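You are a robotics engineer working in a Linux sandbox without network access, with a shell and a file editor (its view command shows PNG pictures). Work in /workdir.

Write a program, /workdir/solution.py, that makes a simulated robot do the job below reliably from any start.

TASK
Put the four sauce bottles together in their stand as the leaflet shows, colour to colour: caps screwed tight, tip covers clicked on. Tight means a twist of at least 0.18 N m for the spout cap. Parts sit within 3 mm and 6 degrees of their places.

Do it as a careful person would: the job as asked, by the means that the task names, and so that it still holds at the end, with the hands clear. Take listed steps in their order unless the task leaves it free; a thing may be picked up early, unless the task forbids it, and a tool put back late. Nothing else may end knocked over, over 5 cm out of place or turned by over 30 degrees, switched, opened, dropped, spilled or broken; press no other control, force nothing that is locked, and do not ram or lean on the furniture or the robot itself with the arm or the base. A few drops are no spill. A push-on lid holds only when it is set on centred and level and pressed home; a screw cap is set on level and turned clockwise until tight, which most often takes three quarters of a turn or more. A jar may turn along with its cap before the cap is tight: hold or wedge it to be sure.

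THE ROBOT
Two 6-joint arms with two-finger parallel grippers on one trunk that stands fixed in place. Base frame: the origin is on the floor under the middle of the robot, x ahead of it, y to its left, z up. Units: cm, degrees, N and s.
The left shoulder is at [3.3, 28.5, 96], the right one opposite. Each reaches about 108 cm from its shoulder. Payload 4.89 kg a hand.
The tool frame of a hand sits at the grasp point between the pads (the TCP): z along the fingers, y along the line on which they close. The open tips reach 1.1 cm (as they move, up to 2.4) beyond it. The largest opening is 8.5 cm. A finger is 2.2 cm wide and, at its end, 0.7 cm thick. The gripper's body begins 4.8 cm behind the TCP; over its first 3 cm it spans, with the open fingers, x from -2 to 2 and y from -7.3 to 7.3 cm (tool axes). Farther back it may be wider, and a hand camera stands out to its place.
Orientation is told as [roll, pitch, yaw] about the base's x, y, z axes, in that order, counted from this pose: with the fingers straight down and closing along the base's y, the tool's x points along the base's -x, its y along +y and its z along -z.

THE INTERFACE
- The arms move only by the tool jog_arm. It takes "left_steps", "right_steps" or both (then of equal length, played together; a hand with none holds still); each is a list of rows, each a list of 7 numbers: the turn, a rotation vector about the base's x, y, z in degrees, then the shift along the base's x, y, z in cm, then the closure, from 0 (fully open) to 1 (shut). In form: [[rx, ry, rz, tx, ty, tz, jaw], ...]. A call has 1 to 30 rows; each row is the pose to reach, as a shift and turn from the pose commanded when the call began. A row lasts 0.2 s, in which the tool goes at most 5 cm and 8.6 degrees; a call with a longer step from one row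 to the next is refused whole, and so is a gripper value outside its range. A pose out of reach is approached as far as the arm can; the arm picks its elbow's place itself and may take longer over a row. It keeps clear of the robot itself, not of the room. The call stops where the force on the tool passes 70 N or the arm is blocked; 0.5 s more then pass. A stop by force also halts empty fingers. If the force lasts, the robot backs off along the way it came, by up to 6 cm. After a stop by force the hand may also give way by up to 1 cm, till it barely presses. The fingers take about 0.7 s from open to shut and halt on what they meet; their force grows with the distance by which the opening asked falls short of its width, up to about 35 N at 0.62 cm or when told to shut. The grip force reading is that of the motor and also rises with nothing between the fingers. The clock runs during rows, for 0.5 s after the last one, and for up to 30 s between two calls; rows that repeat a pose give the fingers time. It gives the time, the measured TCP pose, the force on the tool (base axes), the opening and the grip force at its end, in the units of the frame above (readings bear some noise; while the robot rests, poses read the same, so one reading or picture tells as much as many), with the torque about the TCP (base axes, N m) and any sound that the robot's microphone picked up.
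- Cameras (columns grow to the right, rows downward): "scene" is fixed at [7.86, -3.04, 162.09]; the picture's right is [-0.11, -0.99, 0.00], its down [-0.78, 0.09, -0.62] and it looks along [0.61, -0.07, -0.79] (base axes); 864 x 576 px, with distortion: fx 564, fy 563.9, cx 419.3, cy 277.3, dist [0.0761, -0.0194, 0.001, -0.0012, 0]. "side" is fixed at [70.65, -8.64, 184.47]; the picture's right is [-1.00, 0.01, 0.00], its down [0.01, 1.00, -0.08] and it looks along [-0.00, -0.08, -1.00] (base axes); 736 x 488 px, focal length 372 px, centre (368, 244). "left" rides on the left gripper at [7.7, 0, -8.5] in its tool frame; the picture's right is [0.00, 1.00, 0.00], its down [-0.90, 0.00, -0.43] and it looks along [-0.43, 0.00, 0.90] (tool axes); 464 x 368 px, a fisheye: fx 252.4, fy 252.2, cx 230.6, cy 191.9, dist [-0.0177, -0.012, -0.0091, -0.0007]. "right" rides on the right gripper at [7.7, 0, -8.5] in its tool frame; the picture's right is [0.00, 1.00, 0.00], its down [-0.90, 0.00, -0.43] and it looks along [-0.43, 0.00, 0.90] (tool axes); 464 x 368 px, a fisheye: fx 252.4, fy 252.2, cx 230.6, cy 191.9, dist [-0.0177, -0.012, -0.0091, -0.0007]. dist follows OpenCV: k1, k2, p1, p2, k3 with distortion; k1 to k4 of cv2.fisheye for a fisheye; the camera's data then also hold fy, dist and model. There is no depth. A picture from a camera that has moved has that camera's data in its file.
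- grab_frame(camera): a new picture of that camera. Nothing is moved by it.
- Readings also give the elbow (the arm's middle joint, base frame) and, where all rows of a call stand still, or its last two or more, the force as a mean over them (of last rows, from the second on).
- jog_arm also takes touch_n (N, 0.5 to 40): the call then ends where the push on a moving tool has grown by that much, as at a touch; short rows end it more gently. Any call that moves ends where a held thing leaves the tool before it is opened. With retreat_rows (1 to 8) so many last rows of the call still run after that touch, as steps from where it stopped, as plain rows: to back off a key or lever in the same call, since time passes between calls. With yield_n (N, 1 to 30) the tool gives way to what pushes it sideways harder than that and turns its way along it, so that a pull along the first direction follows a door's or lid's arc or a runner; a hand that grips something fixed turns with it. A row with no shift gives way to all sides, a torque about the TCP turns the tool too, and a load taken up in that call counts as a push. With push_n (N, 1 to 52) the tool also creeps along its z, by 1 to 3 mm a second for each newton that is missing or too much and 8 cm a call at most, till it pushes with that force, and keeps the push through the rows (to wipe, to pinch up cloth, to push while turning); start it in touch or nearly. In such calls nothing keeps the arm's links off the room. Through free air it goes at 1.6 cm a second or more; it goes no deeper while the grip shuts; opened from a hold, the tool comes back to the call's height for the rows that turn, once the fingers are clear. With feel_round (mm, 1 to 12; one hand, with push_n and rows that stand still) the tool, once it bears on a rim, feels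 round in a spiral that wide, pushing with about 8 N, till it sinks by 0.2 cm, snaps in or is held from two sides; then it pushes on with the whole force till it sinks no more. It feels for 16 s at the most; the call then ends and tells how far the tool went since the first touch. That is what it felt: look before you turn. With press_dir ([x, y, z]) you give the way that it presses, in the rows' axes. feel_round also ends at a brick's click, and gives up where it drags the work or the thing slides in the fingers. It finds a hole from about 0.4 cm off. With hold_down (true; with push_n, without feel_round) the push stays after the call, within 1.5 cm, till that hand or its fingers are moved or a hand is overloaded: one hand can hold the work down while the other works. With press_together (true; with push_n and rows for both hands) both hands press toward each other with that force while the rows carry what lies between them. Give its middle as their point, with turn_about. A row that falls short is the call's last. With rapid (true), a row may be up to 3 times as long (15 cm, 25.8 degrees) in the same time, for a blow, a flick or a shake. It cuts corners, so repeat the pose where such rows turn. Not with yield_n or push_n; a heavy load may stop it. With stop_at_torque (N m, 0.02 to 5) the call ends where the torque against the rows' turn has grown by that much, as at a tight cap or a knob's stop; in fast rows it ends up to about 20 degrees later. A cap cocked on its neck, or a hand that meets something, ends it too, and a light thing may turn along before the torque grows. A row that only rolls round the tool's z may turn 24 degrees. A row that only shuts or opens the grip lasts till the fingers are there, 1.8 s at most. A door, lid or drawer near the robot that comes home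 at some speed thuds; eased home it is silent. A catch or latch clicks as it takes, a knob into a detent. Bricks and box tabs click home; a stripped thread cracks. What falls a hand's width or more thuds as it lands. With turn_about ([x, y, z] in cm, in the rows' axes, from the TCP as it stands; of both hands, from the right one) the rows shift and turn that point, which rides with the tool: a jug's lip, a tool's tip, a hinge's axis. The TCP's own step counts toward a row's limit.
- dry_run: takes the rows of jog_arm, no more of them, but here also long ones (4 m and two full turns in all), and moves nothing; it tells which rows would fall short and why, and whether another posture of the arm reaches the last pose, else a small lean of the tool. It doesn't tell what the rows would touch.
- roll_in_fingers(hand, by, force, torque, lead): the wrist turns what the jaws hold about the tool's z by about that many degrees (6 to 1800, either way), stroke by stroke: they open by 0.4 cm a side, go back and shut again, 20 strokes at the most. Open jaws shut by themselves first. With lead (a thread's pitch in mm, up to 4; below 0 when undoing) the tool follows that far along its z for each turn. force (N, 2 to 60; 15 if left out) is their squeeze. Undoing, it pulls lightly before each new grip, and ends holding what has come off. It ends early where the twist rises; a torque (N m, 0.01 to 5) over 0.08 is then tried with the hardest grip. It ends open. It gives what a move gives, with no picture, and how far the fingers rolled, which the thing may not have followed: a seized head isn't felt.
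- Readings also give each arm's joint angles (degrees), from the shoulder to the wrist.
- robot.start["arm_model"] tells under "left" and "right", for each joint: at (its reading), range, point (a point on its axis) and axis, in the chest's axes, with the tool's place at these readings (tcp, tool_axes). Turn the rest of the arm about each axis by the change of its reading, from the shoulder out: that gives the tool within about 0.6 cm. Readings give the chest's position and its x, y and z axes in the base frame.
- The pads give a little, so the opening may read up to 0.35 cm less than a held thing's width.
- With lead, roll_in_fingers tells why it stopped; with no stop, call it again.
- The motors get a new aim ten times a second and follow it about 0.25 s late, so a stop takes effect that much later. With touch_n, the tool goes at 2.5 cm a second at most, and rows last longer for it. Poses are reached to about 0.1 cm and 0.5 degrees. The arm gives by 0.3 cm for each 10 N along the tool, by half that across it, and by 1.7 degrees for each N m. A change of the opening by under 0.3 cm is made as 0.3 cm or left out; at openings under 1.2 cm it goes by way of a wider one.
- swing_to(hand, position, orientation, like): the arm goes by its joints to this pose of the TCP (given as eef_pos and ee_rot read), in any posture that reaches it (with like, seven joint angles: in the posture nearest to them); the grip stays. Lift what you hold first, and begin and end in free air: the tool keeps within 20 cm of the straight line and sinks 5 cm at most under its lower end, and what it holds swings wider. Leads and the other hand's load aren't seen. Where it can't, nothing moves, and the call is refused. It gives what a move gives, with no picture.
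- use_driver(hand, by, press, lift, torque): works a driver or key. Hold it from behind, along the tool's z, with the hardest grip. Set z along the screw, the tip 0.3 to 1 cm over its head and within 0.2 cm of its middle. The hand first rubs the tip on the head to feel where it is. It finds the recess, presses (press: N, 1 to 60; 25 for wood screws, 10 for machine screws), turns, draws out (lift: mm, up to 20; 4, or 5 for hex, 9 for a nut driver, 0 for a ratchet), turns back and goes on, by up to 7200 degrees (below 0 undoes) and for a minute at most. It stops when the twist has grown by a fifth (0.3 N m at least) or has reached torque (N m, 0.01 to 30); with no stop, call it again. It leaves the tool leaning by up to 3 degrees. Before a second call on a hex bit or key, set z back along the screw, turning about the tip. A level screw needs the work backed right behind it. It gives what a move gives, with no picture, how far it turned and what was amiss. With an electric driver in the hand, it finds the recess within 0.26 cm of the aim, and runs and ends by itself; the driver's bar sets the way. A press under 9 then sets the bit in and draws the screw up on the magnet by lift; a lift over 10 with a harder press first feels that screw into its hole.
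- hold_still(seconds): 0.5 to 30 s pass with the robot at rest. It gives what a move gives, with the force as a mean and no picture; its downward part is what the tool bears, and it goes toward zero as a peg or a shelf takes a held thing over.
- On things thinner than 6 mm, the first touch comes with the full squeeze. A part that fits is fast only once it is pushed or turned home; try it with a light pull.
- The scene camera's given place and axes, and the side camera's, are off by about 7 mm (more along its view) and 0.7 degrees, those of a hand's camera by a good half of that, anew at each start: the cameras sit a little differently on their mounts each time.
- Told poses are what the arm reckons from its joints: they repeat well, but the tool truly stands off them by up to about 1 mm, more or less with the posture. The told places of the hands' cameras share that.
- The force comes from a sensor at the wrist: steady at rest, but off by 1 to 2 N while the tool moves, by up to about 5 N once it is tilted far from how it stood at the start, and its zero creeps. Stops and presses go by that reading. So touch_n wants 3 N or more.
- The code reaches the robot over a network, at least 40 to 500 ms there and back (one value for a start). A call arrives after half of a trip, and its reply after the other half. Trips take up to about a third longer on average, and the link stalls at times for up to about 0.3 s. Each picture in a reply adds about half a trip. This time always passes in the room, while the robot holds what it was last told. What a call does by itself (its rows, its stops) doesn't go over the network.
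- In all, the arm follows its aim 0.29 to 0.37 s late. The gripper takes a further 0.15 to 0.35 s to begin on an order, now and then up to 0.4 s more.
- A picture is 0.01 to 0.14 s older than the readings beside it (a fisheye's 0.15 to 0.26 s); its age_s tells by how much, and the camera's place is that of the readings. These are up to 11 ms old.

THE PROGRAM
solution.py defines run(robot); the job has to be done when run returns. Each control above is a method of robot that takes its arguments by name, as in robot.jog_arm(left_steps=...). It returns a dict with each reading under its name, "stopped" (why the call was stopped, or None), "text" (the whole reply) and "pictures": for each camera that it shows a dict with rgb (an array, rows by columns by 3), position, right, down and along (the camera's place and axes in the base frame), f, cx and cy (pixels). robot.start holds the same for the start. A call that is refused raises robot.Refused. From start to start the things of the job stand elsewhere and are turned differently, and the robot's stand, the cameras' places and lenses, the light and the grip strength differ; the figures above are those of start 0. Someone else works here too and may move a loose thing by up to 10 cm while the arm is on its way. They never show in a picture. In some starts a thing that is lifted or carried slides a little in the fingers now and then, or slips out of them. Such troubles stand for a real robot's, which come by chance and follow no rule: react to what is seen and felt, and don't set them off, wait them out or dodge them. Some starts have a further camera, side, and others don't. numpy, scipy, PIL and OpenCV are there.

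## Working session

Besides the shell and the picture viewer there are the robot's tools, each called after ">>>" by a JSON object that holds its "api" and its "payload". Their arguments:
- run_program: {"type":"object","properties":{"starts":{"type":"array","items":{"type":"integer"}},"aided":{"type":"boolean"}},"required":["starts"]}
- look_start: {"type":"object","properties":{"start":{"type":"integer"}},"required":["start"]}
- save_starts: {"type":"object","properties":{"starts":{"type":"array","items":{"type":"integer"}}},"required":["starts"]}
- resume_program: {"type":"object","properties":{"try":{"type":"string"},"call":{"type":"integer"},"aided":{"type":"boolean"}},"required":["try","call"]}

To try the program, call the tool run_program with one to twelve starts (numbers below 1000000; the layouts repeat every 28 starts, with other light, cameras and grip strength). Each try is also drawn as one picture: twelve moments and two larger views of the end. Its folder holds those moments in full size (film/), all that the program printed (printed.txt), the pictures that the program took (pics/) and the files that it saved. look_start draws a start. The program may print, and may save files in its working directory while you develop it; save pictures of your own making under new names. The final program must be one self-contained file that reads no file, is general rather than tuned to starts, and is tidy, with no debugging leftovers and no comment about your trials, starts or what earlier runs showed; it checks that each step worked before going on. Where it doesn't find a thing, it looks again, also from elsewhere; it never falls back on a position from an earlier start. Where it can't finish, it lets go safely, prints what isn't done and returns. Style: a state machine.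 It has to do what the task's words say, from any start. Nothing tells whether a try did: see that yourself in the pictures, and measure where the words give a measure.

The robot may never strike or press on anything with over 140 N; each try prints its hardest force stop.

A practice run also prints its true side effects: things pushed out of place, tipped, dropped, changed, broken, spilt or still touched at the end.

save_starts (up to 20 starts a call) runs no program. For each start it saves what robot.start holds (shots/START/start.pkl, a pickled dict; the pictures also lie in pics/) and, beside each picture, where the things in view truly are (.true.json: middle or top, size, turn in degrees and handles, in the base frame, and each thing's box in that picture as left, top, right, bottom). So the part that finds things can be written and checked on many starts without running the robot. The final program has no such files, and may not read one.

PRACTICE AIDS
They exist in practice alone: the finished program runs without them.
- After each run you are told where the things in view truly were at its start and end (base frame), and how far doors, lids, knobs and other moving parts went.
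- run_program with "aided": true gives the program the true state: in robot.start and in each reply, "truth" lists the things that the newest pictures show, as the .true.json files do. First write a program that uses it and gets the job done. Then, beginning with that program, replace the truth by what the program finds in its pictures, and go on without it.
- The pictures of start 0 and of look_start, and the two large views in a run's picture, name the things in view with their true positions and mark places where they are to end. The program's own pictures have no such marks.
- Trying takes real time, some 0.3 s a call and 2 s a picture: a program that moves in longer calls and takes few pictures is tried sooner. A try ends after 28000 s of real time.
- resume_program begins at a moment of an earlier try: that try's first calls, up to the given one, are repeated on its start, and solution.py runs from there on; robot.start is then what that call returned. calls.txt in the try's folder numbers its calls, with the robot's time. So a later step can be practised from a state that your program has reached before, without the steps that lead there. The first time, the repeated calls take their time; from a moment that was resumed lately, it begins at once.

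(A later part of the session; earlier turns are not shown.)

```bash
cd /workdir; cat dev/src/6_arm*
```

```text
# --------------------------------------------------------------------------- moving the arms

PARKED = {"right": Pose(np.array([30.0, -55.0, 112.0]), aim(0)), "left": Pose(np.array([30.0, 55.0, 112.0]), aim(0))}
ROW_SHIFT, ROW_TURN, ROW_ROLL, ROWS_PER_CALL = 3.5, 7.0, 18.0, 20
TRAVEL_MARGIN, APPROACH = 1.5, 4.5


class Link:
    """The robot, its newest readings, and the sounds that it has heard."""

    def __init__(self, robot):
        self.robot, self.reply, self.sounds = robot, robot.start, []

    def jog(self, **arguments):
        try:
            self.reply = self.robot.jog_arm(**arguments)
        except self.robot.Refused as refusal:
            raise Setback(f"a move was refused: {refusal}") from None
        self.sounds += [line for line in self.reply["text"].splitlines() if line.startswith("heard")]

    def heard(self, sound):
        return any(sound in line for line in self.sounds)


def line(start, goal, step=ROW_SHIFT):
    """Poses along the straight way between two poses."""
    distance, angle = start.gap(goal)
    count = int(max(distance / step, angle / ROW_TURN)) + 1
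    rotation, shift = turn_vector(goal.rotation @ start.rotation.T), goal.position - start.position
    return [Pose(start.position + shift * share, turn(rotation * share) @ start.rotation)
            for share in np.arange(1, count + 1) / count]


class Arm:
    """One arm with its gripper and its camera."""

    def __init__(self, link, hand, room):
        self.link, self.hand, self.room = link, hand, room
        self.other = self.lens = None
        self.opening = FULL_OPENING
        self.held = self.held_width = None

    def reading(self, name):
        return np.array(self.link.reply[f"{self.hand}_{name}"], float)

    @property
    def pose(self):
        rotation = Rotation.from_euler("xyz", self.reading("ee_rot"), degrees=True).as_matrix()
        return Pose(self.reading("eef_pos"), rotation @ FINGERS_DOWN)

    @property
    def width(self):
        return float(self.reading("opening"))

    @property
    def load(self):
        """The held part in the base frame."""
        return self.held.carried(*self.pose)

    def torque_about(self, axis):
        """The torque on the hand about an upright axis."""
        lever = (self.pose.position - axis) / 100
        return (self.reading("wrist_torque") + np.cross(lever, self.reading("wrist_force")))[2]

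    def joints(self, pose):
        found = posture(self.hand, *pose)
        return found.joints if found else None

    # ---- room to move

    def balls(self, pose, opening, held=None):
        """The arm, the hand and what it holds as balls; None if the pose is out of reach."""
        found = posture(self.hand, *pose)
        if found is None:
            return None
        outline = hand_balls(round(opening, 1))
        return np.vstack([found.balls, placed(np.vstack([outline, held.balls()]) if held else outline, *pose)])

    def clearance(self, poses, opening, held=None, skip=(), other=None):
        """For each pose the free distance to things and to the ground; other is the other arm as balls."""
        bodies = [self.balls(pose, opening, held) for pose in poses]
        if any(body is None for body in bodies):
            return np.full((2, len(poses)), -np.inf)
        points, radii = np.array(bodies)[..., :3], bodies[0][:, 3]
        things = self.room.to_things(points, skip)
        if other is not None:
            things = np.minimum(things, (norm(points[..., None, :] - other[:, :3]) - other[:, 3]).min(-1) - 0.7)
        return np.array([(things - radii).min(-1), (self.room.to_ground(points) - radii).min(-1)])

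    def body(self):
        return self.balls(self.pose, self.width, self.held)

    def joint_path(self, poses):
        """Poses at most a row apart that lead through the given ones with even joint speeds."""
        path = []
        for start, goal in zip(poses, poses[1:]):
            first, last = self.joints(start), self.joints(goal)
            rough = [pose_of(self.hand, joints) for joints in np.linspace(first, last, 9)]
            gaps = np.array([a.gap(b) for a, b in zip(rough, rough[1:])]).max(0) / (ROW_SHIFT, ROW_TURN)
            if gaps.max() > 1e-3:
                between = np.linspace(first, last, int(gaps.max() * 8) + 2)[1:-1]
                path += [pose_of(self.hand, joints) for joints in between] + [goal, goal]
        return path or [poses[-1]]

    def raised(self, pose, level):
        """A pose lifted until hand and load are above a level, and drawn in as far as the reach asks."""
        body = self.balls(pose, self.width, self.held)
        rise = max(level - (body[:, 2] - body[:, 3]).min(), 0)
        inward = unit((ARM_BASE[self.hand] - pose.position) * FLAT)
        candidates = (pose.shifted(UP * rise + inward * pull) for pull in np.arange(0, 25, 1.5))
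        return next((candidate for candidate in candidates if self.joints(candidate) is not None), pose)

    def detours(self, start, goal):
        """Lists of poses to go by, the plainest first."""
        if norm((goal.position - start.position) * FLAT) < 7.5 and start.gap(goal)[1] < 25:
            yield []
        cruise = max([part.middle[2] + part.shape.size for part in self.room.loose] + [78.0]) + 1.5
        for level in sorted({cruise} | {level for level in (83.0, 88.0, 93.0, 97.0, 102.0) if level > cruise}):
            yield [self.raised(start, level), self.raised(goal, level)]
        for level, back in product((cruise, 93.0, 102.0), (8.0, 16.0)):
            vias = [self.raised(start, level), self.raised(goal, level)]
            for way in (-self.room.stand.v, unit((ARM_BASE[self.hand] - goal.position) * FLAT)):
                drawn = [via.shifted(way * back) for via in vias]
                for middle in (drawn[:1], drawn[1:], drawn):
                    yield [vias[0], *middle, vias[1]]
                yield [vias[0], drawn[1], goal.shifted(way * back)]
                yield [start.shifted(way * back), drawn[0], vias[1]]

    def route(self, goal):
        """A free way to a pose; the margin may be smaller only close to its ends."""
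        start = self.pose
        if self.joints(start) is None or self.joints(goal) is None:
            return line(start, goal)
        if self.room.stand is None:
            return self.joint_path([start, goal])
        opening, other = max(self.width, self.opening), self.other.body()
        for vias in self.detours(start, goal):
            if any(self.joints(via) is None for via in vias):
                continue
            path = self.joint_path([start, *vias, goal])
            fine = [start] + [pose for a, b in zip([start] + path, path) for pose in line(a, b, 1.8)]
            free = self.clearance(fine, opening, self.held, other=other).min(0)
            run = np.cumsum([0] + [norm(b.position - a.position) for a, b in zip(fine, fine[1:])])
            needed = np.minimum(np.minimum(free[0] + 0.1 * run, free[-1] + 0.1 * (run[-1] - run)) - 0.3, TRAVEL_MARGIN)
            if np.isfinite(free).all() and (free >= needed).all():
                return path
        raise Setback(f"the {self.hand} arm has no free way")

    # ---- moves

    def jog(self, rows, **options):
        """Play rows of (turn, shift); tells why they were stopped, if they were."""
        closure = 1 - self.opening / FULL_OPENING
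        steps = [[float(value) for value in (*rotation, *shift, closure)] for rotation, shift in rows]
        self.link.jog(**{f"{self.hand}_steps": steps}, **options)
        if self.held and self.width < self.held_width - 0.45:
            raise Setback(f"the {self.held} has slipped")
        return self.link.reply["stopped"]

    def follow(self, path, **options):
        for first in range(0, len(path), ROWS_PER_CALL):
            position, rotation = self.pose
            stop = self.jog([(turn_vector(pose.rotation @ rotation.T), pose.position - position)
                             for pose in path[first:first + ROWS_PER_CALL]], **options)
            if stop:
                return stop
        return None

    def shift(self, offset, step=2.0, **options):
        """Move by an offset from the pose that was last commanded."""
        count = min(int(norm(offset) / step) + 1, 28)
        return self.jog([(np.zeros(3), offset * min(n / count, 1)) for n in range(1, count + 2)], **options)

    def back_off(self, offset):
        """Move clear of a contact; a stop on the way does not keep the hand there."""
        goal = self.pose.shifted(offset)
        if self.shift(offset):
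            self.follow(line(self.pose, goal, 2.0))

    def glide(self, goal, touch=6.0):
        """Go straight to a pose, gently; tells whether it was reached without a touch."""
        self.follow(line(self.pose, goal, 1.5) + [goal], touch_n=touch)
        return self.pose.gap(goal)[0] < 0.3

    def settle(self, goal):
        """Go to a pose close by, as exactly as the arm can."""
        for _ in range(2):
            distance, angle = self.pose.gap(goal)
            if distance < 0.08 and angle < 0.6:
                break
            if self.follow(line(self.pose, goal, 2.0) + [goal]):
                raise Setback(f"the {self.hand} hand met something")

    def travel(self, goal, opening=None):
        if opening is not None:
            self.opening = opening
        for _ in range(2):
            stop = self.follow(self.route(goal) + [goal])
            if stop and "held thing" not in stop:
                raise Setback(f"the {self.hand} arm was stopped on its way: {stop}")
            distance, angle = self.pose.gap(goal)
            if distance < 0.5 and angle < 2:
                return
        raise Setback(f"the {self.hand} arm did not get to its place")

    def room_to_turn(self, axis, way):
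        """How far the hand can turn about an upright axis, counterclockwise if way is 1 and clockwise if it is -1."""
        start, before = self.pose, self.joints(self.pose)
        skip = [part for part in self.room.parts if norm((part.middle - axis) * FLAT) < 1]
        for angle in range(10, 330, 10):
            pose = start.turned(UP * way * angle, axis)
            joints = self.joints(pose)
            if (joints is None or abs(joints[5]) > JOINT_RANGE[5, 1] - 6 or abs(joints - before).max() > 30
                    or self.clearance([pose], max(self.width, self.opening), skip=skip).min() < 0.1):
                break
            before = joints
        return angle - 10

    def twist(self, angle, axis, step=None, **options):
        """Turn about an upright axis; tells why it was stopped, if it was."""
        step = step or (ROW_ROLL if self.pose.lean < 1.8 else ROW_TURN)
        for part in np.diff(np.linspace(0, angle, int(abs(angle) / step / 27) + 2)):
            count = int(abs(part) / step) + 1
            pivot = [float(value) for value in (axis - self.pose.position) * FLAT]
            stop = self.jog([(UP * part * min(n / count, 1), np.zeros(3)) for n in range(1, count + 3)],
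                            turn_about=pivot, **options)
            if stop:
                return stop
        return None

    def feel_down(self, depth, step=0.12, force=4):
        """Go down by up to a depth; tells whether the hand or its load has touched something."""
        return bool(self.shift(-UP * depth, step, touch_n=force))

    def withdraw(self):
        """Move up and back, out of the place where the fingers have worked."""
        self.back_off(APPROACH * unit(UP - self.pose.rotation[:, 2]))

    def park(self):
        if self.pose.gap(PARKED[self.hand])[0] > 2:
            self.travel(PARKED[self.hand])

    def grip(self, opening):
        self.opening = opening
        self.jog([(np.zeros(3), np.zeros(3))] * 3)

    def release(self, opening):
        self.held = None
        self.grip(opening)

    def still_holds(self):
        """Shut the fingers again; tells whether they find something between them."""
        self.held_width = 0.0
        self.grip(0.0)
        self.held_width = self.width
        return self.width > 0.2

    # ---- pictures

    def picture(self):
        return self.link.robot.grab_frame(camera=self.hand)["pictures"][self.hand]

    def look(self):
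        return View(self.picture(), self.lens, self.width)

    def look_at(self, point, spots, skip=(), side=None):
        """Look at a point from a free place that puts it at one of some spots of the tool frame.

        If side is given, the camera is to look down at a slant from that side.
        """
        outward, now = azimuth_of(point - ARM_BASE[self.hand]), self.joints(self.pose)
        leans = [(0, 0)] + [(lean, outward + off) for lean in (15, 30, 45) for off in (0, -50, 50)]
        options = []
        for (rank, spot), (lean, toward), yaw in product(enumerate(spots), leans, range(0, 360, 30)):
            rotation = aim(yaw, lean, toward)
            pose = Pose(point - rotation @ spot, rotation)
            joints = self.joints(pose)
            if joints is not None:
                cost = rank + lean / 20 + abs(joints[5]) / 120 + (0 if now is None else abs(joints - now).max() / 200)
                cost += (abs(angle_between(pose.eye - point, UP) - 22) if side is None
                         else 2 * angle_between(pose.eye - point, 0.55 * side + UP)) / 25
                options.append((cost, len(options), pose))
        for _, _, pose in sorted(options):
            if (self.clearance([pose], FULL_OPENING, self.held, other=self.other.body()).min() > TRAVEL_MARGIN
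                    and not self.room.hides(pose.eye, point, skip)):
                self.travel(pose, None if self.held else max(self.opening, 6.0))
                return self.look()
        raise Setback(f"the {self.hand} hand has no place to look from")
```

```bash
cd /workdir; cat dev/src/7_plan*
```

```text
# --------------------------------------------------------------------------- planning grasps

# Where the pads take a part: the height over its base, its width there, the opening to come with, how far
# the tips reach past that point, by how much they close askew of straight across it, and whether the hold
# is firm enough to turn the part over. The first hold of each kind is the one to fit it with. Holds that
# stop short of the point are for a part that lies against a rim: the fingers feel their way further down.
Hold = namedtuple("Hold", "height width opening depth skew firm", defaults=[0, False])
HOLDS = {
    "bottle": (Hold(12.4, 3.4, 5.5, 0.7, firm=True), Hold(9.3, 5.0, 6.6, 1.2, firm=True)),
    "seal": (Hold(0.25, 0.75, 1.6, 0.25, firm=True),),
    "valve": (Hold(1.55, 1.2, 3.0, 0.42, firm=True), Hold(0.72, 3.5, 4.8, 0.5, firm=True)),
    "cap": (Hold(1.5, 4.5, 5.7, 0.9, firm=True), Hold(1.1, 4.8, 6.2, 0.9, 26), Hold(4.1, 2.2, 3.6, 0.6),
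            Hold(4.1, 2.2, 3.8, 0.6, 40)),
    "cover": (Hold(0.95, 1.32, 2.7, 0.58, firm=True), Hold(0.9, 1.8, 3.0, 0.5, 90), Hold(0.9, 1.9, 3.2, 0.5, 25),
              Hold(0.9, 2.1, 3.3, 0.5, 55), Hold(0.9, 1.8, 2.8, -0.3, 90), Hold(0.9, 1.3, 2.4, -0.3)),
}
SEAL_OFFSET = 1.88
RIGHTS_ITSELF = {"bottle": 0, "seal": 0, "valve": 50, "cap": 25, "cover": 0}  # from this tilt, when let go
MOST_LEAN, GROUND_GAP = 55.0, 0.1
# Where the held part hovers for the last look: how far over the top of what it goes on, and how far beside it.
HOVER = {"bottle": (1.5, 0.0), "seal": (4.0, 3.0), "valve": (4.0, 2.5), "cap": (4.5, 2.7), "cover": (2.2, 4.0)}
CAP_BACKDROP, LABEL_BACKDROP = (4.2, 14.0), (8.7, 0.0)
TOPS = {"bottle": 3.8, "seal": 13.0, "valve": 13.0, "cap": 14.3, "cover": 17.25}  # over the cup's floor

# purpose is "fit", "raise" (stand it up on a free spot) or "move" (lay it down where it is easier to take).
Grasp = namedtuple("Grasp", "arm hold pose approach held purpose cost")
Drop = namedtuple("Drop", "pose part")


def tidied(part):
    """The part with a tilt that is within the noise of a plain one set to that."""
    for tilt in (0, 90, 180):
        if abs(part.tilt - tilt) < 7:
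            return part.moved(part.middle, sin(radians(tilt)) * unit(part.axis * FLAT) + cos(radians(tilt)) * UP)
    return part


def orientations(part, hold, level):
    """Tool orientations whose pads fit a hold; level is a direction to count from for an upright part."""
    first = unit(np.cross(part.axis, UP)) if abs(part.axis[2]) < 0.999 else level
    if hold.skew:
        closings = [turn(UP * angle) @ first for angle in {hold.skew, 180 - hold.skew, 180 + hold.skew, 360 - hold.skew}]
    else:
        closings = [turn(part.axis * angle) @ first for angle in range(0, 360, 15)]
    for closing in closings:
        if abs(closing[2]) < 0.52:
            for pitch in span(60, 7.5):
                forward = turn(closing * pitch) @ unit(closing * closing[2] - UP)
                yield np.array([np.cross(closing, forward), closing, forward]).T


def grip_pose(part, hold, rotation, to_ground, side=0):
    """The pose that has a hold's point between the pads, the fingers clear of ground and part; None if there is none."""
    point = part.point(hold.height) + rotation[:, 1] * side * SEAL_OFFSET
    tip = reach_of_tips(hold.width)
    fingers = np.vstack([hand_balls(round(hold.width + 0.3, 1)), hand_balls(hold.opening)])
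    fingers = fingers[fingers[:, 2] > -4]
    in_line = rotation[:, 2] @ part.axis < -0.999
    aside, rise = grid(span(0 if in_line else 0.8, 0.2), np.arange(0, 0.9, 0.08)).T[..., None]
    positions = point - rotation[:, 2] * (tip - hold.depth) + aside * rotation[:, 0] + rise * UP
    off_middle, _, along = ((point - positions) @ rotation).T
    usable = (np.abs(off_middle) <= 0.85) & (tip - along >= min(0.6 * hold.depth, 0.33, hold.depth - 0.1))
    positions = positions[usable][np.argsort((np.abs(off_middle) + 2 * rise[:, 0])[usable])]
    points = positions[:, None] + fingers[:, :3] @ rotation.T
    free = to_ground(points) if part.kind == "seal" else np.minimum(to_ground(points), part.distance(points))
    positions = positions[(free - fingers[:, 3]).min(1) >= GROUND_GAP]
    return Pose(positions[0], rotation) if len(positions) else None


def centred(held, hold, side):
    """A part in the tool frame, as the closing pads have lined it up."""
    axis = held.axis if hold.skew else unit(held.axis * [1, 0, 1])
    point = held.point(hold.height) * [1, 0, 1] - [0, side * SEAL_OFFSET, 0]
    return held.moved(point + axis * (held.shape.height / 2 - hold.height), axis)


def strain(joints):
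    """A cost for joints near the ends of their ranges."""
    spare = np.minimum(joints - JOINT_RANGE[:, 0], JOINT_RANGE[:, 1] - joints)
    return np.maximum(1 - spare / 12, 0).sum() * 1.5 + abs(joints[5]) / 200


def upright(rotation, held):
    """The nearest tool orientation in which a held part's axis points up."""
    return turn(swing(rotation @ held.axis, UP)) @ rotation


def hover_over(held, rotation, seat, shun=CAP_BACKDROP):
    """The pose from which the camera sees both a held part and its seat.

    The line of sight past a cover keeps off a circle (radius, height) round the seat that has its colour.
    """
    over, beside = HOVER[held.kind]
    height = TOPS[held.kind] + over + held.shape.height / 2
    away, sight = -unit(rotation[:, 0] * FLAT), rotation @ (held.middle - CAMERA_PLACE)
    if held.kind == "cover":
        beside = max(beside, shun[0] + (height - shun[1]) * (sight @ away) / min(sight[2], -1))
    middle = at_height(seat.middle, CUP_FLOOR + height) + away * beside * (rotation[2, 0] > -0.3)
    return Pose(middle - rotation @ held.middle, rotation)


def over_cover(rotation, cover):
    """The pose in which the shut finger tips, pointing straight down, touch a fitted cover."""
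    return Pose(cover.top + UP * reach_of_tips(0.0), turn(swing(rotation[:, 2], -UP)) @ rotation)


def plan_fitting(arm, held, sauce):
    """The orientation in which a held part goes into its seat best; None if there is none."""
    room, options = arm.room, []
    seat = room.seat(held.kind, sauce)
    for yaw in range(0, 360, 15):
        rotation = upright(aim(room.stand.yaw + yaw), held)
        final, hover = Pose(seat.middle - rotation @ held.middle, rotation), hover_over(held, rotation, seat)
        poses = [final, hover]
        if held.kind == "cover":
            poses += [hover_over(held, rotation, seat, LABEL_BACKDROP), over_cover(rotation, seat).shifted(UP * 3)]
        joints = [arm.joints(pose) for pose in poses]
        if all(entry is not None for entry in joints):
            off_front = angle_between((rotation[:, 0] - 2 * rotation[:, 2]) * FLAT, -room.stand.v)
            options.append((max(map(strain, joints)) + off_front / 60, yaw, final, hover))
    width = HOLDS[held.kind][0].opening
    for _, _, final, hover in sorted(options):
        if (arm.clearance([final, hover], width, skip=room.stack(sauce)).min() > 0.4
                and arm.clearance([hover], width, held).min() > 0.8):
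            return final.rotation
    return None


def free_spots(room, part):
    """Places with much room round them that the right hand reaches from straight above, the best first."""
    spots = table_map(room, TABLE_TOP)[::5, ::5]
    spots[..., 2] = room.floor_under(spots)
    free = np.minimum(room.to_things(spots + UP, [part]), room.to_steps(spots) + 1.5)
    free = np.minimum(free, room.inside_table(spots) - 1.5)
    reach = norm((spots - ARM_BASE["right"]) * FLAT)
    score = np.minimum(free, 8) + 3 - norm((spots - part.middle) * FLAT) / 40 - np.maximum(reach - 74, 0) / 8
    return peaks(score * (free > part.shape.radius + 2.2) * (reach > 48) * (reach < 86), spots, 0, 5)[:8]


def plan_drop(arm, held, hold, rotation, part, sauce, follow_up):
    """Where and how to set down a part that is held in an orientation; None if there is no good way.

    With follow_up it must be possible to take the part from there and get on with it.
    """
    for spot in free_spots(arm.room, part):
        options = []
        for yaw in range(0, 360, 20):
            turned = turn(UP * yaw) @ rotation
            pose = Pose(spot - turned @ held.middle, turned)
            body = placed(np.vstack([hand_balls(hold.opening), hand_balls(round(hold.width, 1)), held.balls()]), *pose)
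            pose = pose.shifted(UP * (spot[2] + GROUND_GAP - (body[:, 2] - body[:, 3]).min()))
            joints = arm.joints(pose)
            if joints is not None:
                top_end = (turned @ held.axis) * FLAT
                options.append((strain(joints) - top_end @ unit(ARM_BASE["right"] - spot), yaw, pose))
        tried = 0
        for _, _, pose in sorted(options):
            things, ground = arm.clearance([pose, pose.shifted(UP * APPROACH)], hold.opening, held, [part]).min(1)
            if things < 1.0 or ground < 0:
                continue
            lying = held.carried(*pose)
            if lying.tilt <= RIGHTS_ITSELF[part.kind] + 1:
                lying = lying.moved(lying.point(0) + UP * lying.shape.height / 2, UP)
            lying = lying.resting_on(spot[2])
            if not follow_up or plan_grasp([arm if arm.hand == "right" else arm.other], lying, sauce, part):
                return Drop(pose, lying)
            tried += 1
            if tried == 3:
                break
    return None


def drop_rotation(grasp_rotation, held, purpose):
    """The orientation, apart from its yaw, in which a held part is set down."""
    if purpose != "raise":
        return grasp_rotation
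    rotation = upright(FINGERS_DOWN, held)
    excess = max(angle_between(rotation[:, 2], -UP) - MOST_LEAN, 0)
    return turn(unit(np.cross(rotation[:, 2], -UP)) * excess) @ rotation


def purposes(part, hold, rotation):
    """What a grasp can be good for, with a cost for each."""
    slant = angle_between(rotation[:, 2], -part.axis)
    if hold == HOLDS[part.kind][0] and slant <= (MOST_LEAN if part.kind == "cover" else 1):
        yield "fit", (slant / 40) ** 2 + (1.5 if rotation[:, 0] @ part.axis < -0.2 else 0)
    if hold.firm and slant <= MOST_LEAN + RIGHTS_ITSELF[part.kind]:
        yield "raise", 6 + (min(slant, MOST_LEAN) / 40) ** 2 + max(slant - MOST_LEAN, 0) / 12
    elif hold.firm and part.tilt > 150 and slant < MOST_LEAN + 100:
        yield "raise", 6 + slant / 20
    if part.tilt > 10 or not hold.firm:
        yield "move", 20


def plan_grasp(arms, part, sauce, instead_of=None):
    """The best way to take a part; None if there is none.

    instead_of is the part's present self when this looks ahead to a place where it is to be laid.
    """
    room, skip, part = arms[0].room, [part, instead_of], tidied(part)
    options = []
    for rank, hold in enumerate(HOLDS[part.kind]):
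        for rotation in orientations(part, hold, room.table.v):
            cost = 2 * rank + (angle_between(rotation[:, 2], -UP) / 40) ** 2 + 6 * abs(rotation[2, 1])
            if part.kind == "seal":
                cost += 3 * abs(rotation[:, 1] @ room.table.u)
            for (purpose, extra), arm, side in product(purposes(part, hold, rotation), arms,
                                                       (1, -1) if part.kind == "seal" else (0,)):
                if purpose != "move" or not instead_of:
                    total = cost + extra + (2 if arm.hand == "left" else 0)
                    options.append((total, len(options), arm, hold, rotation, side, purpose))
    best = None
    for cost, _, arm, hold, rotation, side, purpose in sorted(options):
        if best and cost >= best.cost:
            break
        if arm.joints(Pose(part.point(hold.height) - rotation[:, 2] * 1.5, rotation)) is None:
            continue
        pose = grip_pose(part, hold, rotation, room.to_ground, side)
        if pose is None:
            continue
        approach = pose.shifted(APPROACH * unit(UP - rotation[:, 2]))
        things, ground = arm.clearance(line(approach, pose, 1.2) + [approach], hold.opening, skip=skip).min(1)
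        if things < 0.15 or ground < 0.05:
            continue
        now = arm.joints(arm.pose)
        cost += 3 * max(1.2 - things, 0) + max(strain(arm.joints(entry)) for entry in (pose, approach))
        cost += 0 if now is None else abs(arm.joints(approach) - now).max() / 150
        cost += abs((part.point(hold.height) - pose.position) @ rotation[:, 0])
        cost += sum(4 for way, place in room.failed_grasps if way == hold and np.less(place.gap(pose), (2.0, 25)).all())
        if best and cost >= best.cost:
            continue
        held = centred(part.relative_to(*pose), hold, side)
        if purpose == "fit":
            possible = plan_fitting(arm, held, sauce) is not None
        else:
            possible = plan_drop(arm, held, hold, drop_rotation(rotation, held, purpose), instead_of or skip[0], sauce,
                                 follow_up=purpose == "move")
        if possible:
            best = Grasp(arm, hold, pose, approach, held, purpose, cost)
    return best


# The hand that holds a bottle comes from the front, leaning over its camera; the other twists the cap from above.
BODY_HEIGHT, BODY_OPENING, BODY_GRIP, STROKE = 79.8, 5.8, 4.6, 60.0
Teamwork = namedtuple("Teamwork", "holder body before twister skirt above")


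def plan_tightening(arms, sauce):
    """How one hand can hold a bottle while the other twists its cap; None if they cannot."""
    room, hold = arms[0].room, HOLDS["cap"][0]
    cap, stack = room.seat("cap", sauce), room.stack(sauce)
    for holder, twister in (arms, arms[::-1]):
        for lean, depth in product((62, 68, 56), (1.2, 1.5)):
            rotation = aim(room.stand.yaw + 90, lean, room.stand.yaw + 90)
            body = Pose(at_height(cap.middle, BODY_HEIGHT) - room.stand.v * depth, rotation)
            before = body.shifted(-7 * rotation[:, 2])
            if holder.clearance(line(before, body, 1.5) + [before], BODY_OPENING, skip=stack).min() < 0.1:
                continue
            outward, options = azimuth_of(cap.middle - ARM_BASE[twister.hand]), []
            for slant, off, flip in product(range(0, 41, 5), range(0, 360, 15), (0, 180)):
                rotation = aim(outward + off + flip, slant, outward + off)
                skirt = Pose(cap.point(hold.height) - rotation[:, 2] * (reach_of_tips(hold.width) - hold.depth), rotation)
                poses = [skirt.turned(-UP * angle, cap.middle) for angle in np.linspace(0, STROKE + 15, 6)]
                poses += [pose.shifted(UP * 6) for pose in poses[::5]]
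                joints = [twister.joints(pose) for pose in poses]
                if all(entry is not None for entry in joints) and np.abs(np.diff(joints[:6], axis=0)).max() < 40:
                    options.append((slant / 15 + max(map(strain, joints)), len(options), poses))
            for _, _, poses in sorted(options):
                if twister.clearance(poses, hold.opening, skip=stack, other=holder.balls(body, BODY_OPENING)).min() > 0.2:
                    return Teamwork(holder, body, before, twister, poses[0], poses[6])
    return None
```

```bash
cd /workdir; sed -n 1,260p dev/src/8_job*
```

```text
# ------------------------------------------------------------------------------------ the job

# For the look over the table: x, y, yaw and lean of each hand, high over everything.
SURVEY = {"left": ((44, 24, 45, 0), (58, 28, 10, 0), (62, 6, 0, 0)),
          "right": ((52, -10, 45, 0), (70, -16, 45, 0), (76, -36, 10, 0), (86, -22, -10, 20))}
SURVEY_HEIGHT, SURVEY_SHIFTS = 107.0, ((0, 0), (-7, 0), (-3, 5), (-10, 3))
CLOSE_LOOK = ((1, 0, 8), (-0.5, 0, 14), (-2, 0, 20))
WIDE_LOOK = ((0, 0, 18), (0, 0, 24), (0, 0, 12))
GOES_ON = {"seal": "bottle", "valve": "bottle", "cap": "valve", "cover": "cap"}
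# Over the part's final place: where it meets the rim if it is off centre, and below what it has gone in.
ENTRY = {"bottle": (3.8, 0.6), "seal": (2.0, 2.3), "valve": (0.65, 0.35), "cap": (1.45, 1.1), "cover": (0.95, 0.55)}
NUDGES = [np.zeros(3)] + [radius * heading(first + angle) for radius, first in ((0.19, 0), (0.33, 30))
                          for angle in (0, 120, 240, 60, 180, 300)]
THREAD_TURN, THREAD_DROP, TIGHT_TORQUE = 1180.0, 0.6, 0.28
MOST_SETBACKS, MOST_LOOKS = 8, 16


class Job:
    """The state machine: each state is a method that returns the next state."""

    def __init__(self, robot):
        self.link, self.room = Link(robot), Room()
        self.arms = right, left = [Arm(self.link, hand, self.room) for hand in HANDS]
        right.other, left.other = left, right
        self.tight, self.abandoned = set(), set()
        self.setbacks, self.looks, self.survey_shifts = Counter(), Counter(), cycle(SURVEY_SHIFTS)
        self.kind = self.sauce = self.part = self.grasp = self.first_look = self.teamwork = None

    def run(self):
        state = self.survey
        while state:
            try:
                state = state()
            except Setback as setback:
                print(f"Setback in {state.__name__}: {setback}.")
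                self.setbacks[self.step] += 1
                state = self.recover if self.setbacks[self.step] < MOST_SETBACKS else self.give_up

    @property
    def step(self):
        return self.kind, self.sauce

    @property
    def arm(self):
        return self.grasp.arm

    @property
    def seat(self):
        return self.room.seat(*self.step)

    def steps_left(self):
        """What is still to be done, in the leaflet's order."""
        done = set(self.room.fitted) | {("twist", sauce) for sauce in self.tight}
        steps = product(("bottle", "seal", "valve", "cap", "twist", "cover"), self.room.order or SAUCES)
        return [step for step in steps if step not in done]

    def next_step(self):
        """Choose what to do next; a step that keeps failing lets the others of its kind go first."""
        steps = [(kind, sauce) for kind, sauce in self.steps_left() if sauce not in self.abandoned]
        if not steps:
            return self.finish
        self.kind, self.sauce = min(steps, key=lambda step: (step[0] != steps[0][0], self.setbacks[step] // 2))
        self.part = self.grasp = None
        return self.hold_bottle if self.kind == "twist" else self.find_part

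    # ---- looking

    def look_over_table(self):
        """Pictures of the whole table, each time from other places."""
        views, shift = [], np.array([*next(self.survey_shifts), SURVEY_HEIGHT])
        for arm in self.arms[::-1]:
            arm.other.park()
            pictures = []
            for x, y, yaw, lean in SURVEY[arm.hand]:
                arm.travel(Pose(shift + [x, y, 0], aim(yaw, lean, yaw)), FULL_OPENING)
                pictures.append(arm.picture())
            if arm.lens is None:
                arm.lens = Lens(pictures[0])
                arm.lens.calibrate(pictures)
            views += [View(picture, arm.lens, FULL_OPENING) for picture in pictures]
        return views

    def survey(self):
        """Find the stand, what surrounds it, and all parts."""
        room = self.room
        for arm in self.arms:
            if arm.pose.position[2] < SURVEY_HEIGHT:
                arm.back_off(np.array([-3, 0, SURVEY_HEIGHT + 3 - arm.pose.position[2]]))
        views = self.look_over_table()
        found = find_stand(views)
        if found is None:
            raise Setback("the stand is not in view")
        room.table, room.table_width = find_table(views, found[0])
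        room.leaflet = find_leaflet(views, room.table, room.table_width)
        room.trays = find_trays(views, room)
        room.stand, room.order = found
        for kind in SEATS:
            for colour, count in Counter(colour_of(kind, sauce) for sauce in SAUCES).items():
                room.loose += detect(views, room, kind, colour, count)
        room.ribs = [Frame(at_height(part.middle, TABLE_TOP), room.table.yaw)
                     for part in room.loose if part.kind == "seal"]
        return self.next_step

    def locate_stand(self, arm):
        """Find the stand anew, from several places in front of it."""
        room, views = self.room, []
        for along in (0, 9, -9):
            point = room.stand.point([along, 0, 7])
            views.append(arm.look_at(point, ((0, 0, 22), (0, 0, 28)), room.parts, -room.stand.v))
            found = find_stand(views, room.order)
            if found:
                room.move_stand(found[0])
                return
        raise Setback("the stand is not in view")

    def find_part(self):
        """Choose a part for this step and have a close look at it; each further look comes from another side."""
        room, colour = self.room, colour_of(*self.step)
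        self.looks[self.step] += 1
        if self.looks[self.step] > MOST_LOOKS:
            return self.give_up
        parts = [part for part in room.loose if (part.kind, part.colour) == (self.kind, colour)]
        if not parts:
            return self.search
        plans = [(plan_grasp(self.arms, part, self.sauce), part) for part in parts]
        grasp, self.part = min(plans, key=lambda plan: plan[0].cost if plan[0] else np.inf)
        arm = grasp.arm if grasp else min(self.arms, key=lambda arm: norm(self.part.middle - ARM_BASE[arm.hand]))
        arm.other.park()
        point = self.part.top if self.kind == "bottle" and self.part.tilt < 10 else self.part.middle
        side = heading(137 * self.looks[self.step]) if self.looks[self.step] > 3 else None
        self.first_look = arm.look_at(point, CLOSE_LOOK, [self.part], side)
        if not self.update_part([self.first_look]):
            return self.search
        self.plan(self.arms)
        return self.pick_up

    def update_part(self, views):
        """Take over where pictures show the part; tells whether they do."""
        seen = refit(self.part, views, self.room)
        self.room.loose.remove(self.part)
        if seen:
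            self.part = seen
            self.room.loose.append(seen)
        return seen is not None

    def search(self):
        """Look for a part that is missing: round its last place, then all over the table."""
        room, colour = self.room, colour_of(*self.step)

        def look(place, side=None):
            arm = min(self.arms, key=lambda arm: norm(place - ARM_BASE[arm.hand]) + 15 * (arm.hand == "left"))
            with suppress(Setback):
                arm.other.park()
                return [arm.look_at(place, WIDE_LOOK, side=side)]
            return []

        def lookouts():
            if self.part:
                place = at_height(self.part.middle, TABLE_TOP + (SHOULDER if self.kind == "bottle" else 0))
                yield look(place, -room.stand.v) + look(place, room.stand.u)
            yield self.look_over_table()
            for u, v in product((-12, 12), (-9, 9)):
                yield look(room.stand.point([u, v, 0]))

        for views in lookouts():
            found = views and detect(views, room, self.kind, colour, 1)
            if found:
                room.loose += found
                return self.find_part
        raise Setback(f"the {colour} {self.kind} is nowhere to be seen")

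    # ---- taking and bringing

    def plan(self, arms):
        self.grasp = plan_grasp(arms, self.part, self.sauce)
        if self.grasp is None:
            raise Setback(f"there is no way to take the {self.part}")
        return self.grasp

    def pick_up(self):
        """Go to the part, see that it is still there, and take it."""
        arm = self.arm
        arm.other.park()
        arm.travel(self.grasp.approach, self.grasp.hold.opening)
        view, before = arm.look(), self.part
        in_place = self.kind != "seal" and coverage(before, [view]) > 0.8
        if not in_place and not self.update_part([view]):
            return self.search
        if norm(self.part.middle - before.middle) > 0.8 or not self.update_part([view, self.first_look]):
            raise Setback(f"the {before} has moved")
        grasp = self.plan([arm])
        if np.greater(arm.pose.gap(grasp.approach), (1.0, 6)).any():
            arm.travel(grasp.approach, grasp.hold.opening)
        if arm.opening != grasp.hold.opening:
            arm.grip(grasp.hold.opening)
        arm.settle(grasp.approach)
        if not arm.glide(grasp.pose):
            raise Setback(f"the fingers met something on their way to the {self.part}")
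        if grasp.hold.depth < 0:
            arm.feel_down(0.7, step=0.06)
        else:
            arm.settle(grasp.pose)
        arm.grip(0.0)
        if abs(arm.width - grasp.hold.width) > (0.3 if grasp.hold.firm else 0.8):
            raise Setback(f"the fingers have closed to {arm.width} cm on the {self.part}")
        self.room.loose.remove(self.part)
        arm.held, arm.held_width = grasp.held, arm.width
        arm.withdraw()
        return self.bring if grasp.purpose == "fit" else self.set_aside

    def set_aside(self):
        """Set the held part down where it can be taken better."""
        arm, hold, moving = self.arm, self.grasp.hold, self.grasp.purpose == "move"
        rotation = drop_rotation(self.grasp.pose.rotation, arm.held, self.grasp.purpose)
        drop = (moving and plan_drop(arm, arm.held, hold, rotation, self.part, self.sauce, True)
                or plan_drop(arm, arm.held, hold, rotation, self.part, self.sauce, False))
        if drop is None:
            raise Setback(f"there is no free spot for the {self.part}")
        arm.travel(drop.pose.shifted(UP * APPROACH))
        if not arm.feel_down(APPROACH - 1.2, step=0.5):
            arm.feel_down(2.2, step=0.15)
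        self.part = drop.part
        self.room.loose.append(drop.part)
        arm.release(hold.opening)
        arm.withdraw()
        return self.find_part

    def bring(self):
        """Carry the part over its seat and see exactly where both are."""
        arm, stand_found = self.arm, False
        for _ in range(5):
            rotation = plan_fitting(arm, arm.held, self.sauce)
            if rotation is None:
                return self.set_aside
            held, seat = arm.held, self.seat
            arm.travel(hover_over(held, rotation, seat, LABEL_BACKDROP))
            view = arm.look()
            self.see_load(view)
            if norm(arm.held.middle - held.middle) > 0.5 or angle_between(arm.held.axis, held.axis) > 8:
                continue
            if self.kind == "cover":
                arm.travel(hover_over(arm.held, rotation, seat))
                view = arm.look()
            if not self.see_seat(view, stand_found):
                self.locate_stand(arm)
                stand_found = True
            elif norm(self.seat.middle - seat.middle) < 0.8:
                return self.set_on
        raise Setback(f"the {self.part} and its seat do not keep their places")

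    def see_load(self, view):
        """Take over how a picture shows the part between the fingers."""
        arm = self.arm
        load = refit_held(arm.load, view, arm.pose.rotation)
        if load is None:
            raise Setback(f"the {arm.held} is not seen between the fingers")
        arm.held = load.relative_to(*arm.pose)
```

```bash
cd /workdir; sed -n 261,500p dev/src/8_job*; cat dev/harness.py
```

```text
    def see_seat(self, view, stand_found):
        """Take over where a picture shows what the part goes on; tells whether the seat's place is known now."""
        room = self.room
        if self.kind == "bottle":
            stand = refine_stand([view], room.stand)
            cover = label_cover([view], stand.point(LABEL_SPOTS))[range(4), [SAUCES.index(name) for name in room.order]]
            if cover.sum() > 1.7:
                room.move_stand(stand)
            return cover.sum() > 1.7 or stand_found
        point = locate_fitted(room.fitted[GOES_ON[self.kind], self.sauce], view)
        if point is None or norm((point - self.seat.middle) * FLAT) > 0.5 and not stand_found:
            return False
        sight, shift = unit(point - view.origin) * FLAT, (point - self.seat.middle) * FLAT
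        if self.kind == "cover" and norm(shift) < 0.5:  # a view from the side tells little about distance
            point = point - sight * (sight @ shift)
        room.move_stack(self.sauce, point)
        return True

    # ---- fitting

    def set_on(self):
        """Lower the part into its seat; where it meets a rim, try right beside."""
        arm, seat = self.arm, self.seat
        rim, inside = ENTRY[self.kind]
        rotation = upright(arm.pose.rotation, arm.held)
        home = Pose(seat.middle - rotation @ arm.held.middle, rotation)
        self.link.sounds.clear()
        arm.settle(Pose(at_height(home.position, arm.pose.position[2]), rotation))
        for nudge in NUDGES:
            arm.settle(home.shifted(nudge + UP * (rim + 0.45)))
            arm.feel_down(rim + 0.8, step=0.2 if self.kind == "bottle" else 0.12)
            if arm.load.middle[2] - seat.middle[2] < inside:
                self.room.fitted[self.step] = seat
                if self.kind != "seal":
                    self.room.move_stack(self.sauce, arm.load.middle)
                return {"seal": self.push_seal, "cap": self.run_down, "cover": self.click_on}.get(self.kind, self.let_go)
            arm.back_off(UP * 0.5)
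        raise Setback(f"the {self.part} does not go into its seat")

    def let_go(self):
        self.arm.release(self.grasp.hold.opening)
        self.arm.withdraw()
        return self.check_fit

    def push_seal(self):
        """Let the seal drop on the neck and push it down to the shoulder with the finger tips on either side."""
        arm, seal = self.arm, self.seat
        arm.release(self.grasp.hold.opening)
        arm.back_off(UP * 2.0)
        arm.opening = 2 * NECK_RADIUS + 0.3
        home = Pose(seal.top + UP * reach_of_tips(arm.opening), turn(swing(arm.pose.rotation[:, 2], -UP)) @ arm.pose.rotation)
        for yaw in (0, 60, -60):
            pose = home.turned(UP * yaw, seal.middle)
            if arm.joints(pose) is None:
                continue
            arm.settle(pose.shifted(UP * 2.6))
            for force in (18, 30, 40):
                arm.feel_down(arm.pose.position[2] - home.position[2] + 0.04 * force, step=0.2, force=force)
                excess = arm.pose.position[2] - home.position[2]
                if excess < 0.1:
                    break
            arm.back_off(UP * 6.0)
            if excess < 0.2:
                return self.check_fit
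        raise Setback("the seal does not go down to the shoulder")

    def run_down(self):
        """Screw the cap down to its stop, stroke by stroke, pushing lightly so that the thread takes."""
        arm, hold, cap = self.arm, self.grasp.hold, self.seat
        regrip = cap.point(hold.height + 0.3) + UP * (reach_of_tips(hold.width) - hold.depth)
        arm.held, turned, sunk = None, 0.0, 0.0
        for stroke in range(12):
            angle, height = min(arm.room_to_turn(cap.middle, -1), max(THREAD_TURN - turned, 150)), arm.pose.position[2]
            arm.twist(-angle, cap.middle, push_n=12 if stroke < 6 else 20)
            turned, sunk = turned + angle, sunk + height - arm.pose.position[2]
            arm.grip(hold.opening - 0.3)
            if turned > THREAD_TURN - 30 and sunk > THREAD_DROP:
                arm.back_off(UP * 6.0)
                return self.check_fit
            arm.shift(UP * 0.7)
            arm.twist(min(arm.room_to_turn(cap.middle, 1), max(THREAD_TURN - turned, 150)), cap.middle)
            arm.settle(Pose(regrip, turn(swing(arm.pose.rotation[:, 2], -UP)) @ arm.pose.rotation))
            arm.grip(0.0)
            if abs(arm.width - hold.width) > 0.3:
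                break
        raise Setback("the cap does not go down its thread")

    def click_on(self):
        """Let go of the cover and press it home with the shut finger tips."""
        arm = self.arm
        arm.feel_down(0.4, step=0.1, force=7)
        arm.release(self.grasp.hold.opening)
        arm.withdraw()
        home = over_cover(arm.pose.rotation, self.seat)
        arm.travel(home.shifted(UP * 3.0), 0.0)
        arm.settle(home.shifted(UP * 1.0))
        touched = arm.feel_down(1.5)
        for force in (26, 38, 52) if touched else ():
            if not self.link.heard("snap"):
                arm.jog([(np.zeros(3), np.zeros(3))] * 10, push_n=force)
        excess = arm.pose.position[2] - home.position[2]
        arm.back_off(UP * 5.0)
        if not touched or not self.link.heard("snap") and abs(excess) > 0.25:
            raise Setback("the cover has not clicked on")
        return self.check_fit

    def check_fit(self):
        """See that the part sits in its place, from further sides if need be."""
        arm, room = self.arm, self.room
        part = room.fitted[self.step]
        arm.grip(6.0)
        for side in (None, -room.stand.v, room.stand.u):
            view = arm.look() if side is None else arm.look_at(part.top, CLOSE_LOOK, room.stack(self.sauce), side)
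            point = locate_fitted(part, view)
            if point is not None and norm((point - part.middle) * FLAT) < 0.5:
                return self.next_step
        raise Setback(f"the {part} is not seen in its place")

    # ---- tightening

    def hold_bottle(self):
        """Bring both hands to a bottle, see that it is where it was, and take it by its body."""
        for _ in range(3):
            plan = self.teamwork = plan_tightening(self.arms, self.sauce)
            if plan is None:
                raise Setback("the hands cannot both get at the bottle")
            plan.twister.park()
            plan.holder.travel(plan.before, BODY_OPENING)
            plan.twister.travel(plan.above, HOLDS["cap"][0].opening)
            cap = self.room.fitted["cap", self.sauce]
            point = locate_fitted(cap, plan.twister.look())
            if point is not None and norm((point - cap.middle) * FLAT) < 0.45:
                if not plan.holder.glide(plan.body):
                    raise Setback("the fingers met something on their way to the bottle")
                plan.holder.grip(BODY_GRIP)
                return self.tighten
            if point is None:
                plan.twister.park()
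                self.locate_stand(plan.holder)
            else:
                self.room.move_stack(self.sauce, point)
        raise Setback(f"the {self.sauce} cap is not seen in its place")

    def tighten(self):
        """Twist the cap of the held bottle until it is tight."""
        plan, axis = self.teamwork, self.room.seat("cap", self.sauce).middle
        twister = plan.twister
        if not twister.glide(plan.skirt):
            raise Setback("the fingers met something on their way to the cap")
        for _ in range(20):
            tight = self.twist_cap(twister, axis)
            twister.grip(HOLDS["cap"][0].opening)
            if tight:
                self.tight.add(self.sauce)
                twister.back_off(UP * 6.0)
                plan.holder.grip(BODY_OPENING)
                plan.holder.back_off(plan.before.position - plan.body.position)
                return self.next_step
            twister.twist(turn_vector(plan.skirt.rotation @ twister.pose.rotation.T)[2], axis)
            twister.settle(plan.skirt)
        raise Setback("the cap does not get tight")

    def twist_cap(self, arm, axis):
        """One stroke on a cap, in small steps wherever it may be at its stop; tells whether it has become tight."""
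        start, idle, small_steps = arm.pose, arm.torque_about(axis), 4
        arm.grip(0.0)
        if abs(arm.width - HOLDS["cap"][0].width) > 0.3:
            raise Setback("the fingers have missed the cap")
        for _ in range(40):
            left = STROKE - start.gap(arm.pose)[1]
            if small_steps and left > -12:
                arm.twist(-2.0, axis)
                small_steps -= 1
            elif left > 4 and arm.twist(-left, axis, step=3.0, stop_at_torque=0.09):
                small_steps = 6
            else:
                break
            torque = arm.torque_about(axis) - idle
            if torque >= TIGHT_TORQUE:
                return True
            small_steps = max(small_steps, 3 * (torque > 0.09))
        return False

    # ---- setbacks and endings

    def recover(self):
        """Get the hands empty and clear, so that the step can begin anew."""
        room = self.room
        if self.grasp:
            room.failed_grasps.append((self.grasp.hold, self.grasp.pose))
        unseated = room.fitted.pop(self.step, None)
        for arm in self.arms:
            if arm.held and arm.still_holds():
                arm.back_off(UP * 3.0)
                return self.set_aside
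        lost = next((arm.load for arm in self.arms if arm.held), None)
        self.clear_hands()
        if unseated and not lost:
            room.loose.append(unseated)
        if lost:
            self.part = lost
            return self.search
        return self.next_step if room.stand else self.survey

    def clear_hands(self):
        for arm in sorted(self.arms, key=lambda arm: -arm.pose.position[2]):
            arm.held = None
            if arm.pose.position[2] < 100:
                arm.grip(min(arm.width + 1.2, FULL_OPENING))
                arm.withdraw()

    def give_up(self):
        """Leave this bottle unfinished: put down what is held, and go on with the others."""
        self.abandoned.add(self.sauce)
        for arm in self.arms:
            with suppress(Setback):
                if arm.held and arm.still_holds():
                    self.set_aside()
            with suppress(Setback):
                if arm.held:
                    arm.feel_down(arm.load.lowest - TABLE_TOP + 1, step=1.0)
        with suppress(Setback):
            self.clear_hands()
        return self.next_step if self.room.stand else self.finish

    def finish(self):
        for arm in self.arms:
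            with suppress(Setback):
                arm.park()
        names = {"twist": "tightening of the cap"}
        left = [f"{names.get(kind, kind)} ({sauce})" for kind, sauce in self.steps_left()]
        print("Not done: " + ", ".join(left) + "." if left else "All four bottles are put together.")


def run(robot):
    Job(robot).run()
"""Development wrapper: logs calls, pictures and truth, saves the job at each step for resuming."""
import sys, os, pickle, time, traceback, glob
sys.path.insert(0,'/workdir/dev')
import numpy as np
import sol as S
np.set_printoptions(precision=2,suppress=True,linewidth=200)
class Proxy:
    def __init__(s,r,n=0):
        s.r=r; s.start=r.start; s.Refused=r.Refused; s.n=n; s.calls=open('trace.txt','w'); s.job=None; s.state=''; s.last=r.start; s.k=0; s.t0=time.time()
        os.makedirs('log',exist_ok=True)
    def jog_arm(s,**kw):
        s.k+=1
        if s.k>s.most or time.time()-s.t0>s.secs: raise Stop
        L=s.r.jog_arm(**kw); s.n+=1; s.last=L
        h='left' if 'left_steps' in kw else 'right'; rows=kw[h+'_steps']
        ex=[l for l in L['text'].split('\n') if l.startswith('heard')]
        print(s.n,s.state,h[0],len(rows),np.round(rows[-1],2),{k:(np.round(v,2) if k=='turn_about' else v) for k,v in kw.items() if 'steps' not in k},'->',L[h+'_eef_pos'],L[h+'_ee_rot'],'F',L[h+'_wrist_force'],'T',L[h+'_wrist_torque'],'w',L[h+'_opening'],L['stopped'] or '',ex or '','t',L['t'],file=s.calls,flush=True)
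        if (ex and 'snap' not in ex[0]) or 'held thing' in str(L['stopped']): print('   ',s.n,s.state,ex,L['stopped'])
        return L
    def grab_frame(s,camera):
        r=s.r.grab_frame(camera=camera); s.n+=1
        j=s.job; a=[a for a in j.arms if a.hand==camera][0]
        e=dict(tag=f'{s.n} {s.state} {j.sauce} {j.kind}',n=s.n,state=s.state,cam=camera,pic=r['pictures'][camera],truth=r.get('truth'),read={k:v for k,v in s.last.items() if k not in('pictures','text','truth')},kind=j.kind,sauce=j.sauce,part=j.part,held=a.held,room=j.room,mount=None if a.lens is None else (a.lens.mount,a.lens.white))
        pickle.dump(e,open(f'log/{s.n:04d}.pkl','wb')); print(s.n,s.state,'picture',camera,file=s.calls,flush=True)
        return r
STATES='survey next_step find_part search pick_up set_aside bring set_on let_go push_seal run_down click_on check_fit hold_bottle tighten recover finish give_up'.split()
class Stop(Exception): pass
def run(robot,resume=None,until=None,limit=None,verbose=True,most=1800,secs=4000,only=None):
    P=Proxy(robot); P.most=most; P.secs=secs; job=S.Job(P); P.job=job
    if resume:
        d=pickle.load(open(glob.glob(f'/workdir/runs/{resume[0]}*/log/job{resume[1]:04d}.pkl')[0],'rb')); P.n=resume[1]
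        job.room.__dict__.update(d['room'].__dict__); job.tight=d['tight']
        for a,(lens,op) in zip(job.arms,d['arms']): a.lens=lens; a.opening=op
    def wrap(name):
        f=getattr(S.Job,name)
        def g():
            P.state=name
            if name=='next_step':
                pickle.dump(dict(room=job.room,tight=job.tight,arms=[(a.lens,a.opening) for a in job.arms]),open(f'log/job{P.n:04d}.pkl','wb'))
            n=P.n; r=f(job)
            if name=='next_step':
                if verbose: print(f'[{P.n}] {job.sauce} {job.kind} t={P.last["t"]}',flush=True)
                if until and job.kind==until: raise Stop
            if name=='find_part' and job.grasp and verbose and r and r.__name__=='pick_up':
                g=job.grasp; print('   ',n,job.part.middle,'tilt %.0f az %.0f'%(job.part.tilt,S.azimuth_of(job.part.axis)),g.arm.hand,g.purpose,S.HOLDS[job.kind].index(g.hold),'lean %.0f'%g.pose.lean)
            if name=='survey' and only:
                def hard(x):
                    G=[S.plan_grasp(job.arms,p,x) for p in job.room.loose if p.colour==x and p.kind in('cap','cover')]
                    return max(g.cost if g else 99 for g in G)
                job.abandoned=set(sorted(S.SAUCES,key=hard)[:4-only])
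            if name=='search': print('   ',n,'search')
            if limit and sum(job.setbacks.values())>=limit: raise Stop
            return r
        g.__name__=name; setattr(job,name,g)
    for n in [n for n in dir(S.Job) if n in STATES or n in getattr(S,'MORE',())]: wrap(n)
    if resume: job.survey=job.next_step
    try: job.run()
    except Stop: print('stopped by harness')
    except Exception: traceback.print_exc(file=sys.stdout)
    print('calls',P.n,'t',P.last['t'],'cpu %.0f'%time.process_time(),'setbacks',sum(job.setbacks.values()))
```

```bash
cd /workdir; ls runs | tail -8; ls runs/037*/ | head -30; for r in runs/037*; do echo $r; grep -n "tighten" $r/trace.txt | wc -l; done
```

```text
036_start29
036_start31
036_start41
036_start51
037_start29
037_start31
037_start38
037_start42
runs/037_start29/:
calls.txt
film
film.png
log
pics
printed.txt
solution.py
trace.txt

runs/037_start31/:
calls.txt
film
film.png
log
pics
printed.txt
solution.py
trace.txt

runs/037_start38/:
calls.txt
film
film.png
log
pics
printed.txt
solution.py
trace.txt

runs/037_start29
39
runs/037_start31
50
runs/037_start38
30
runs/037_start42
30
```

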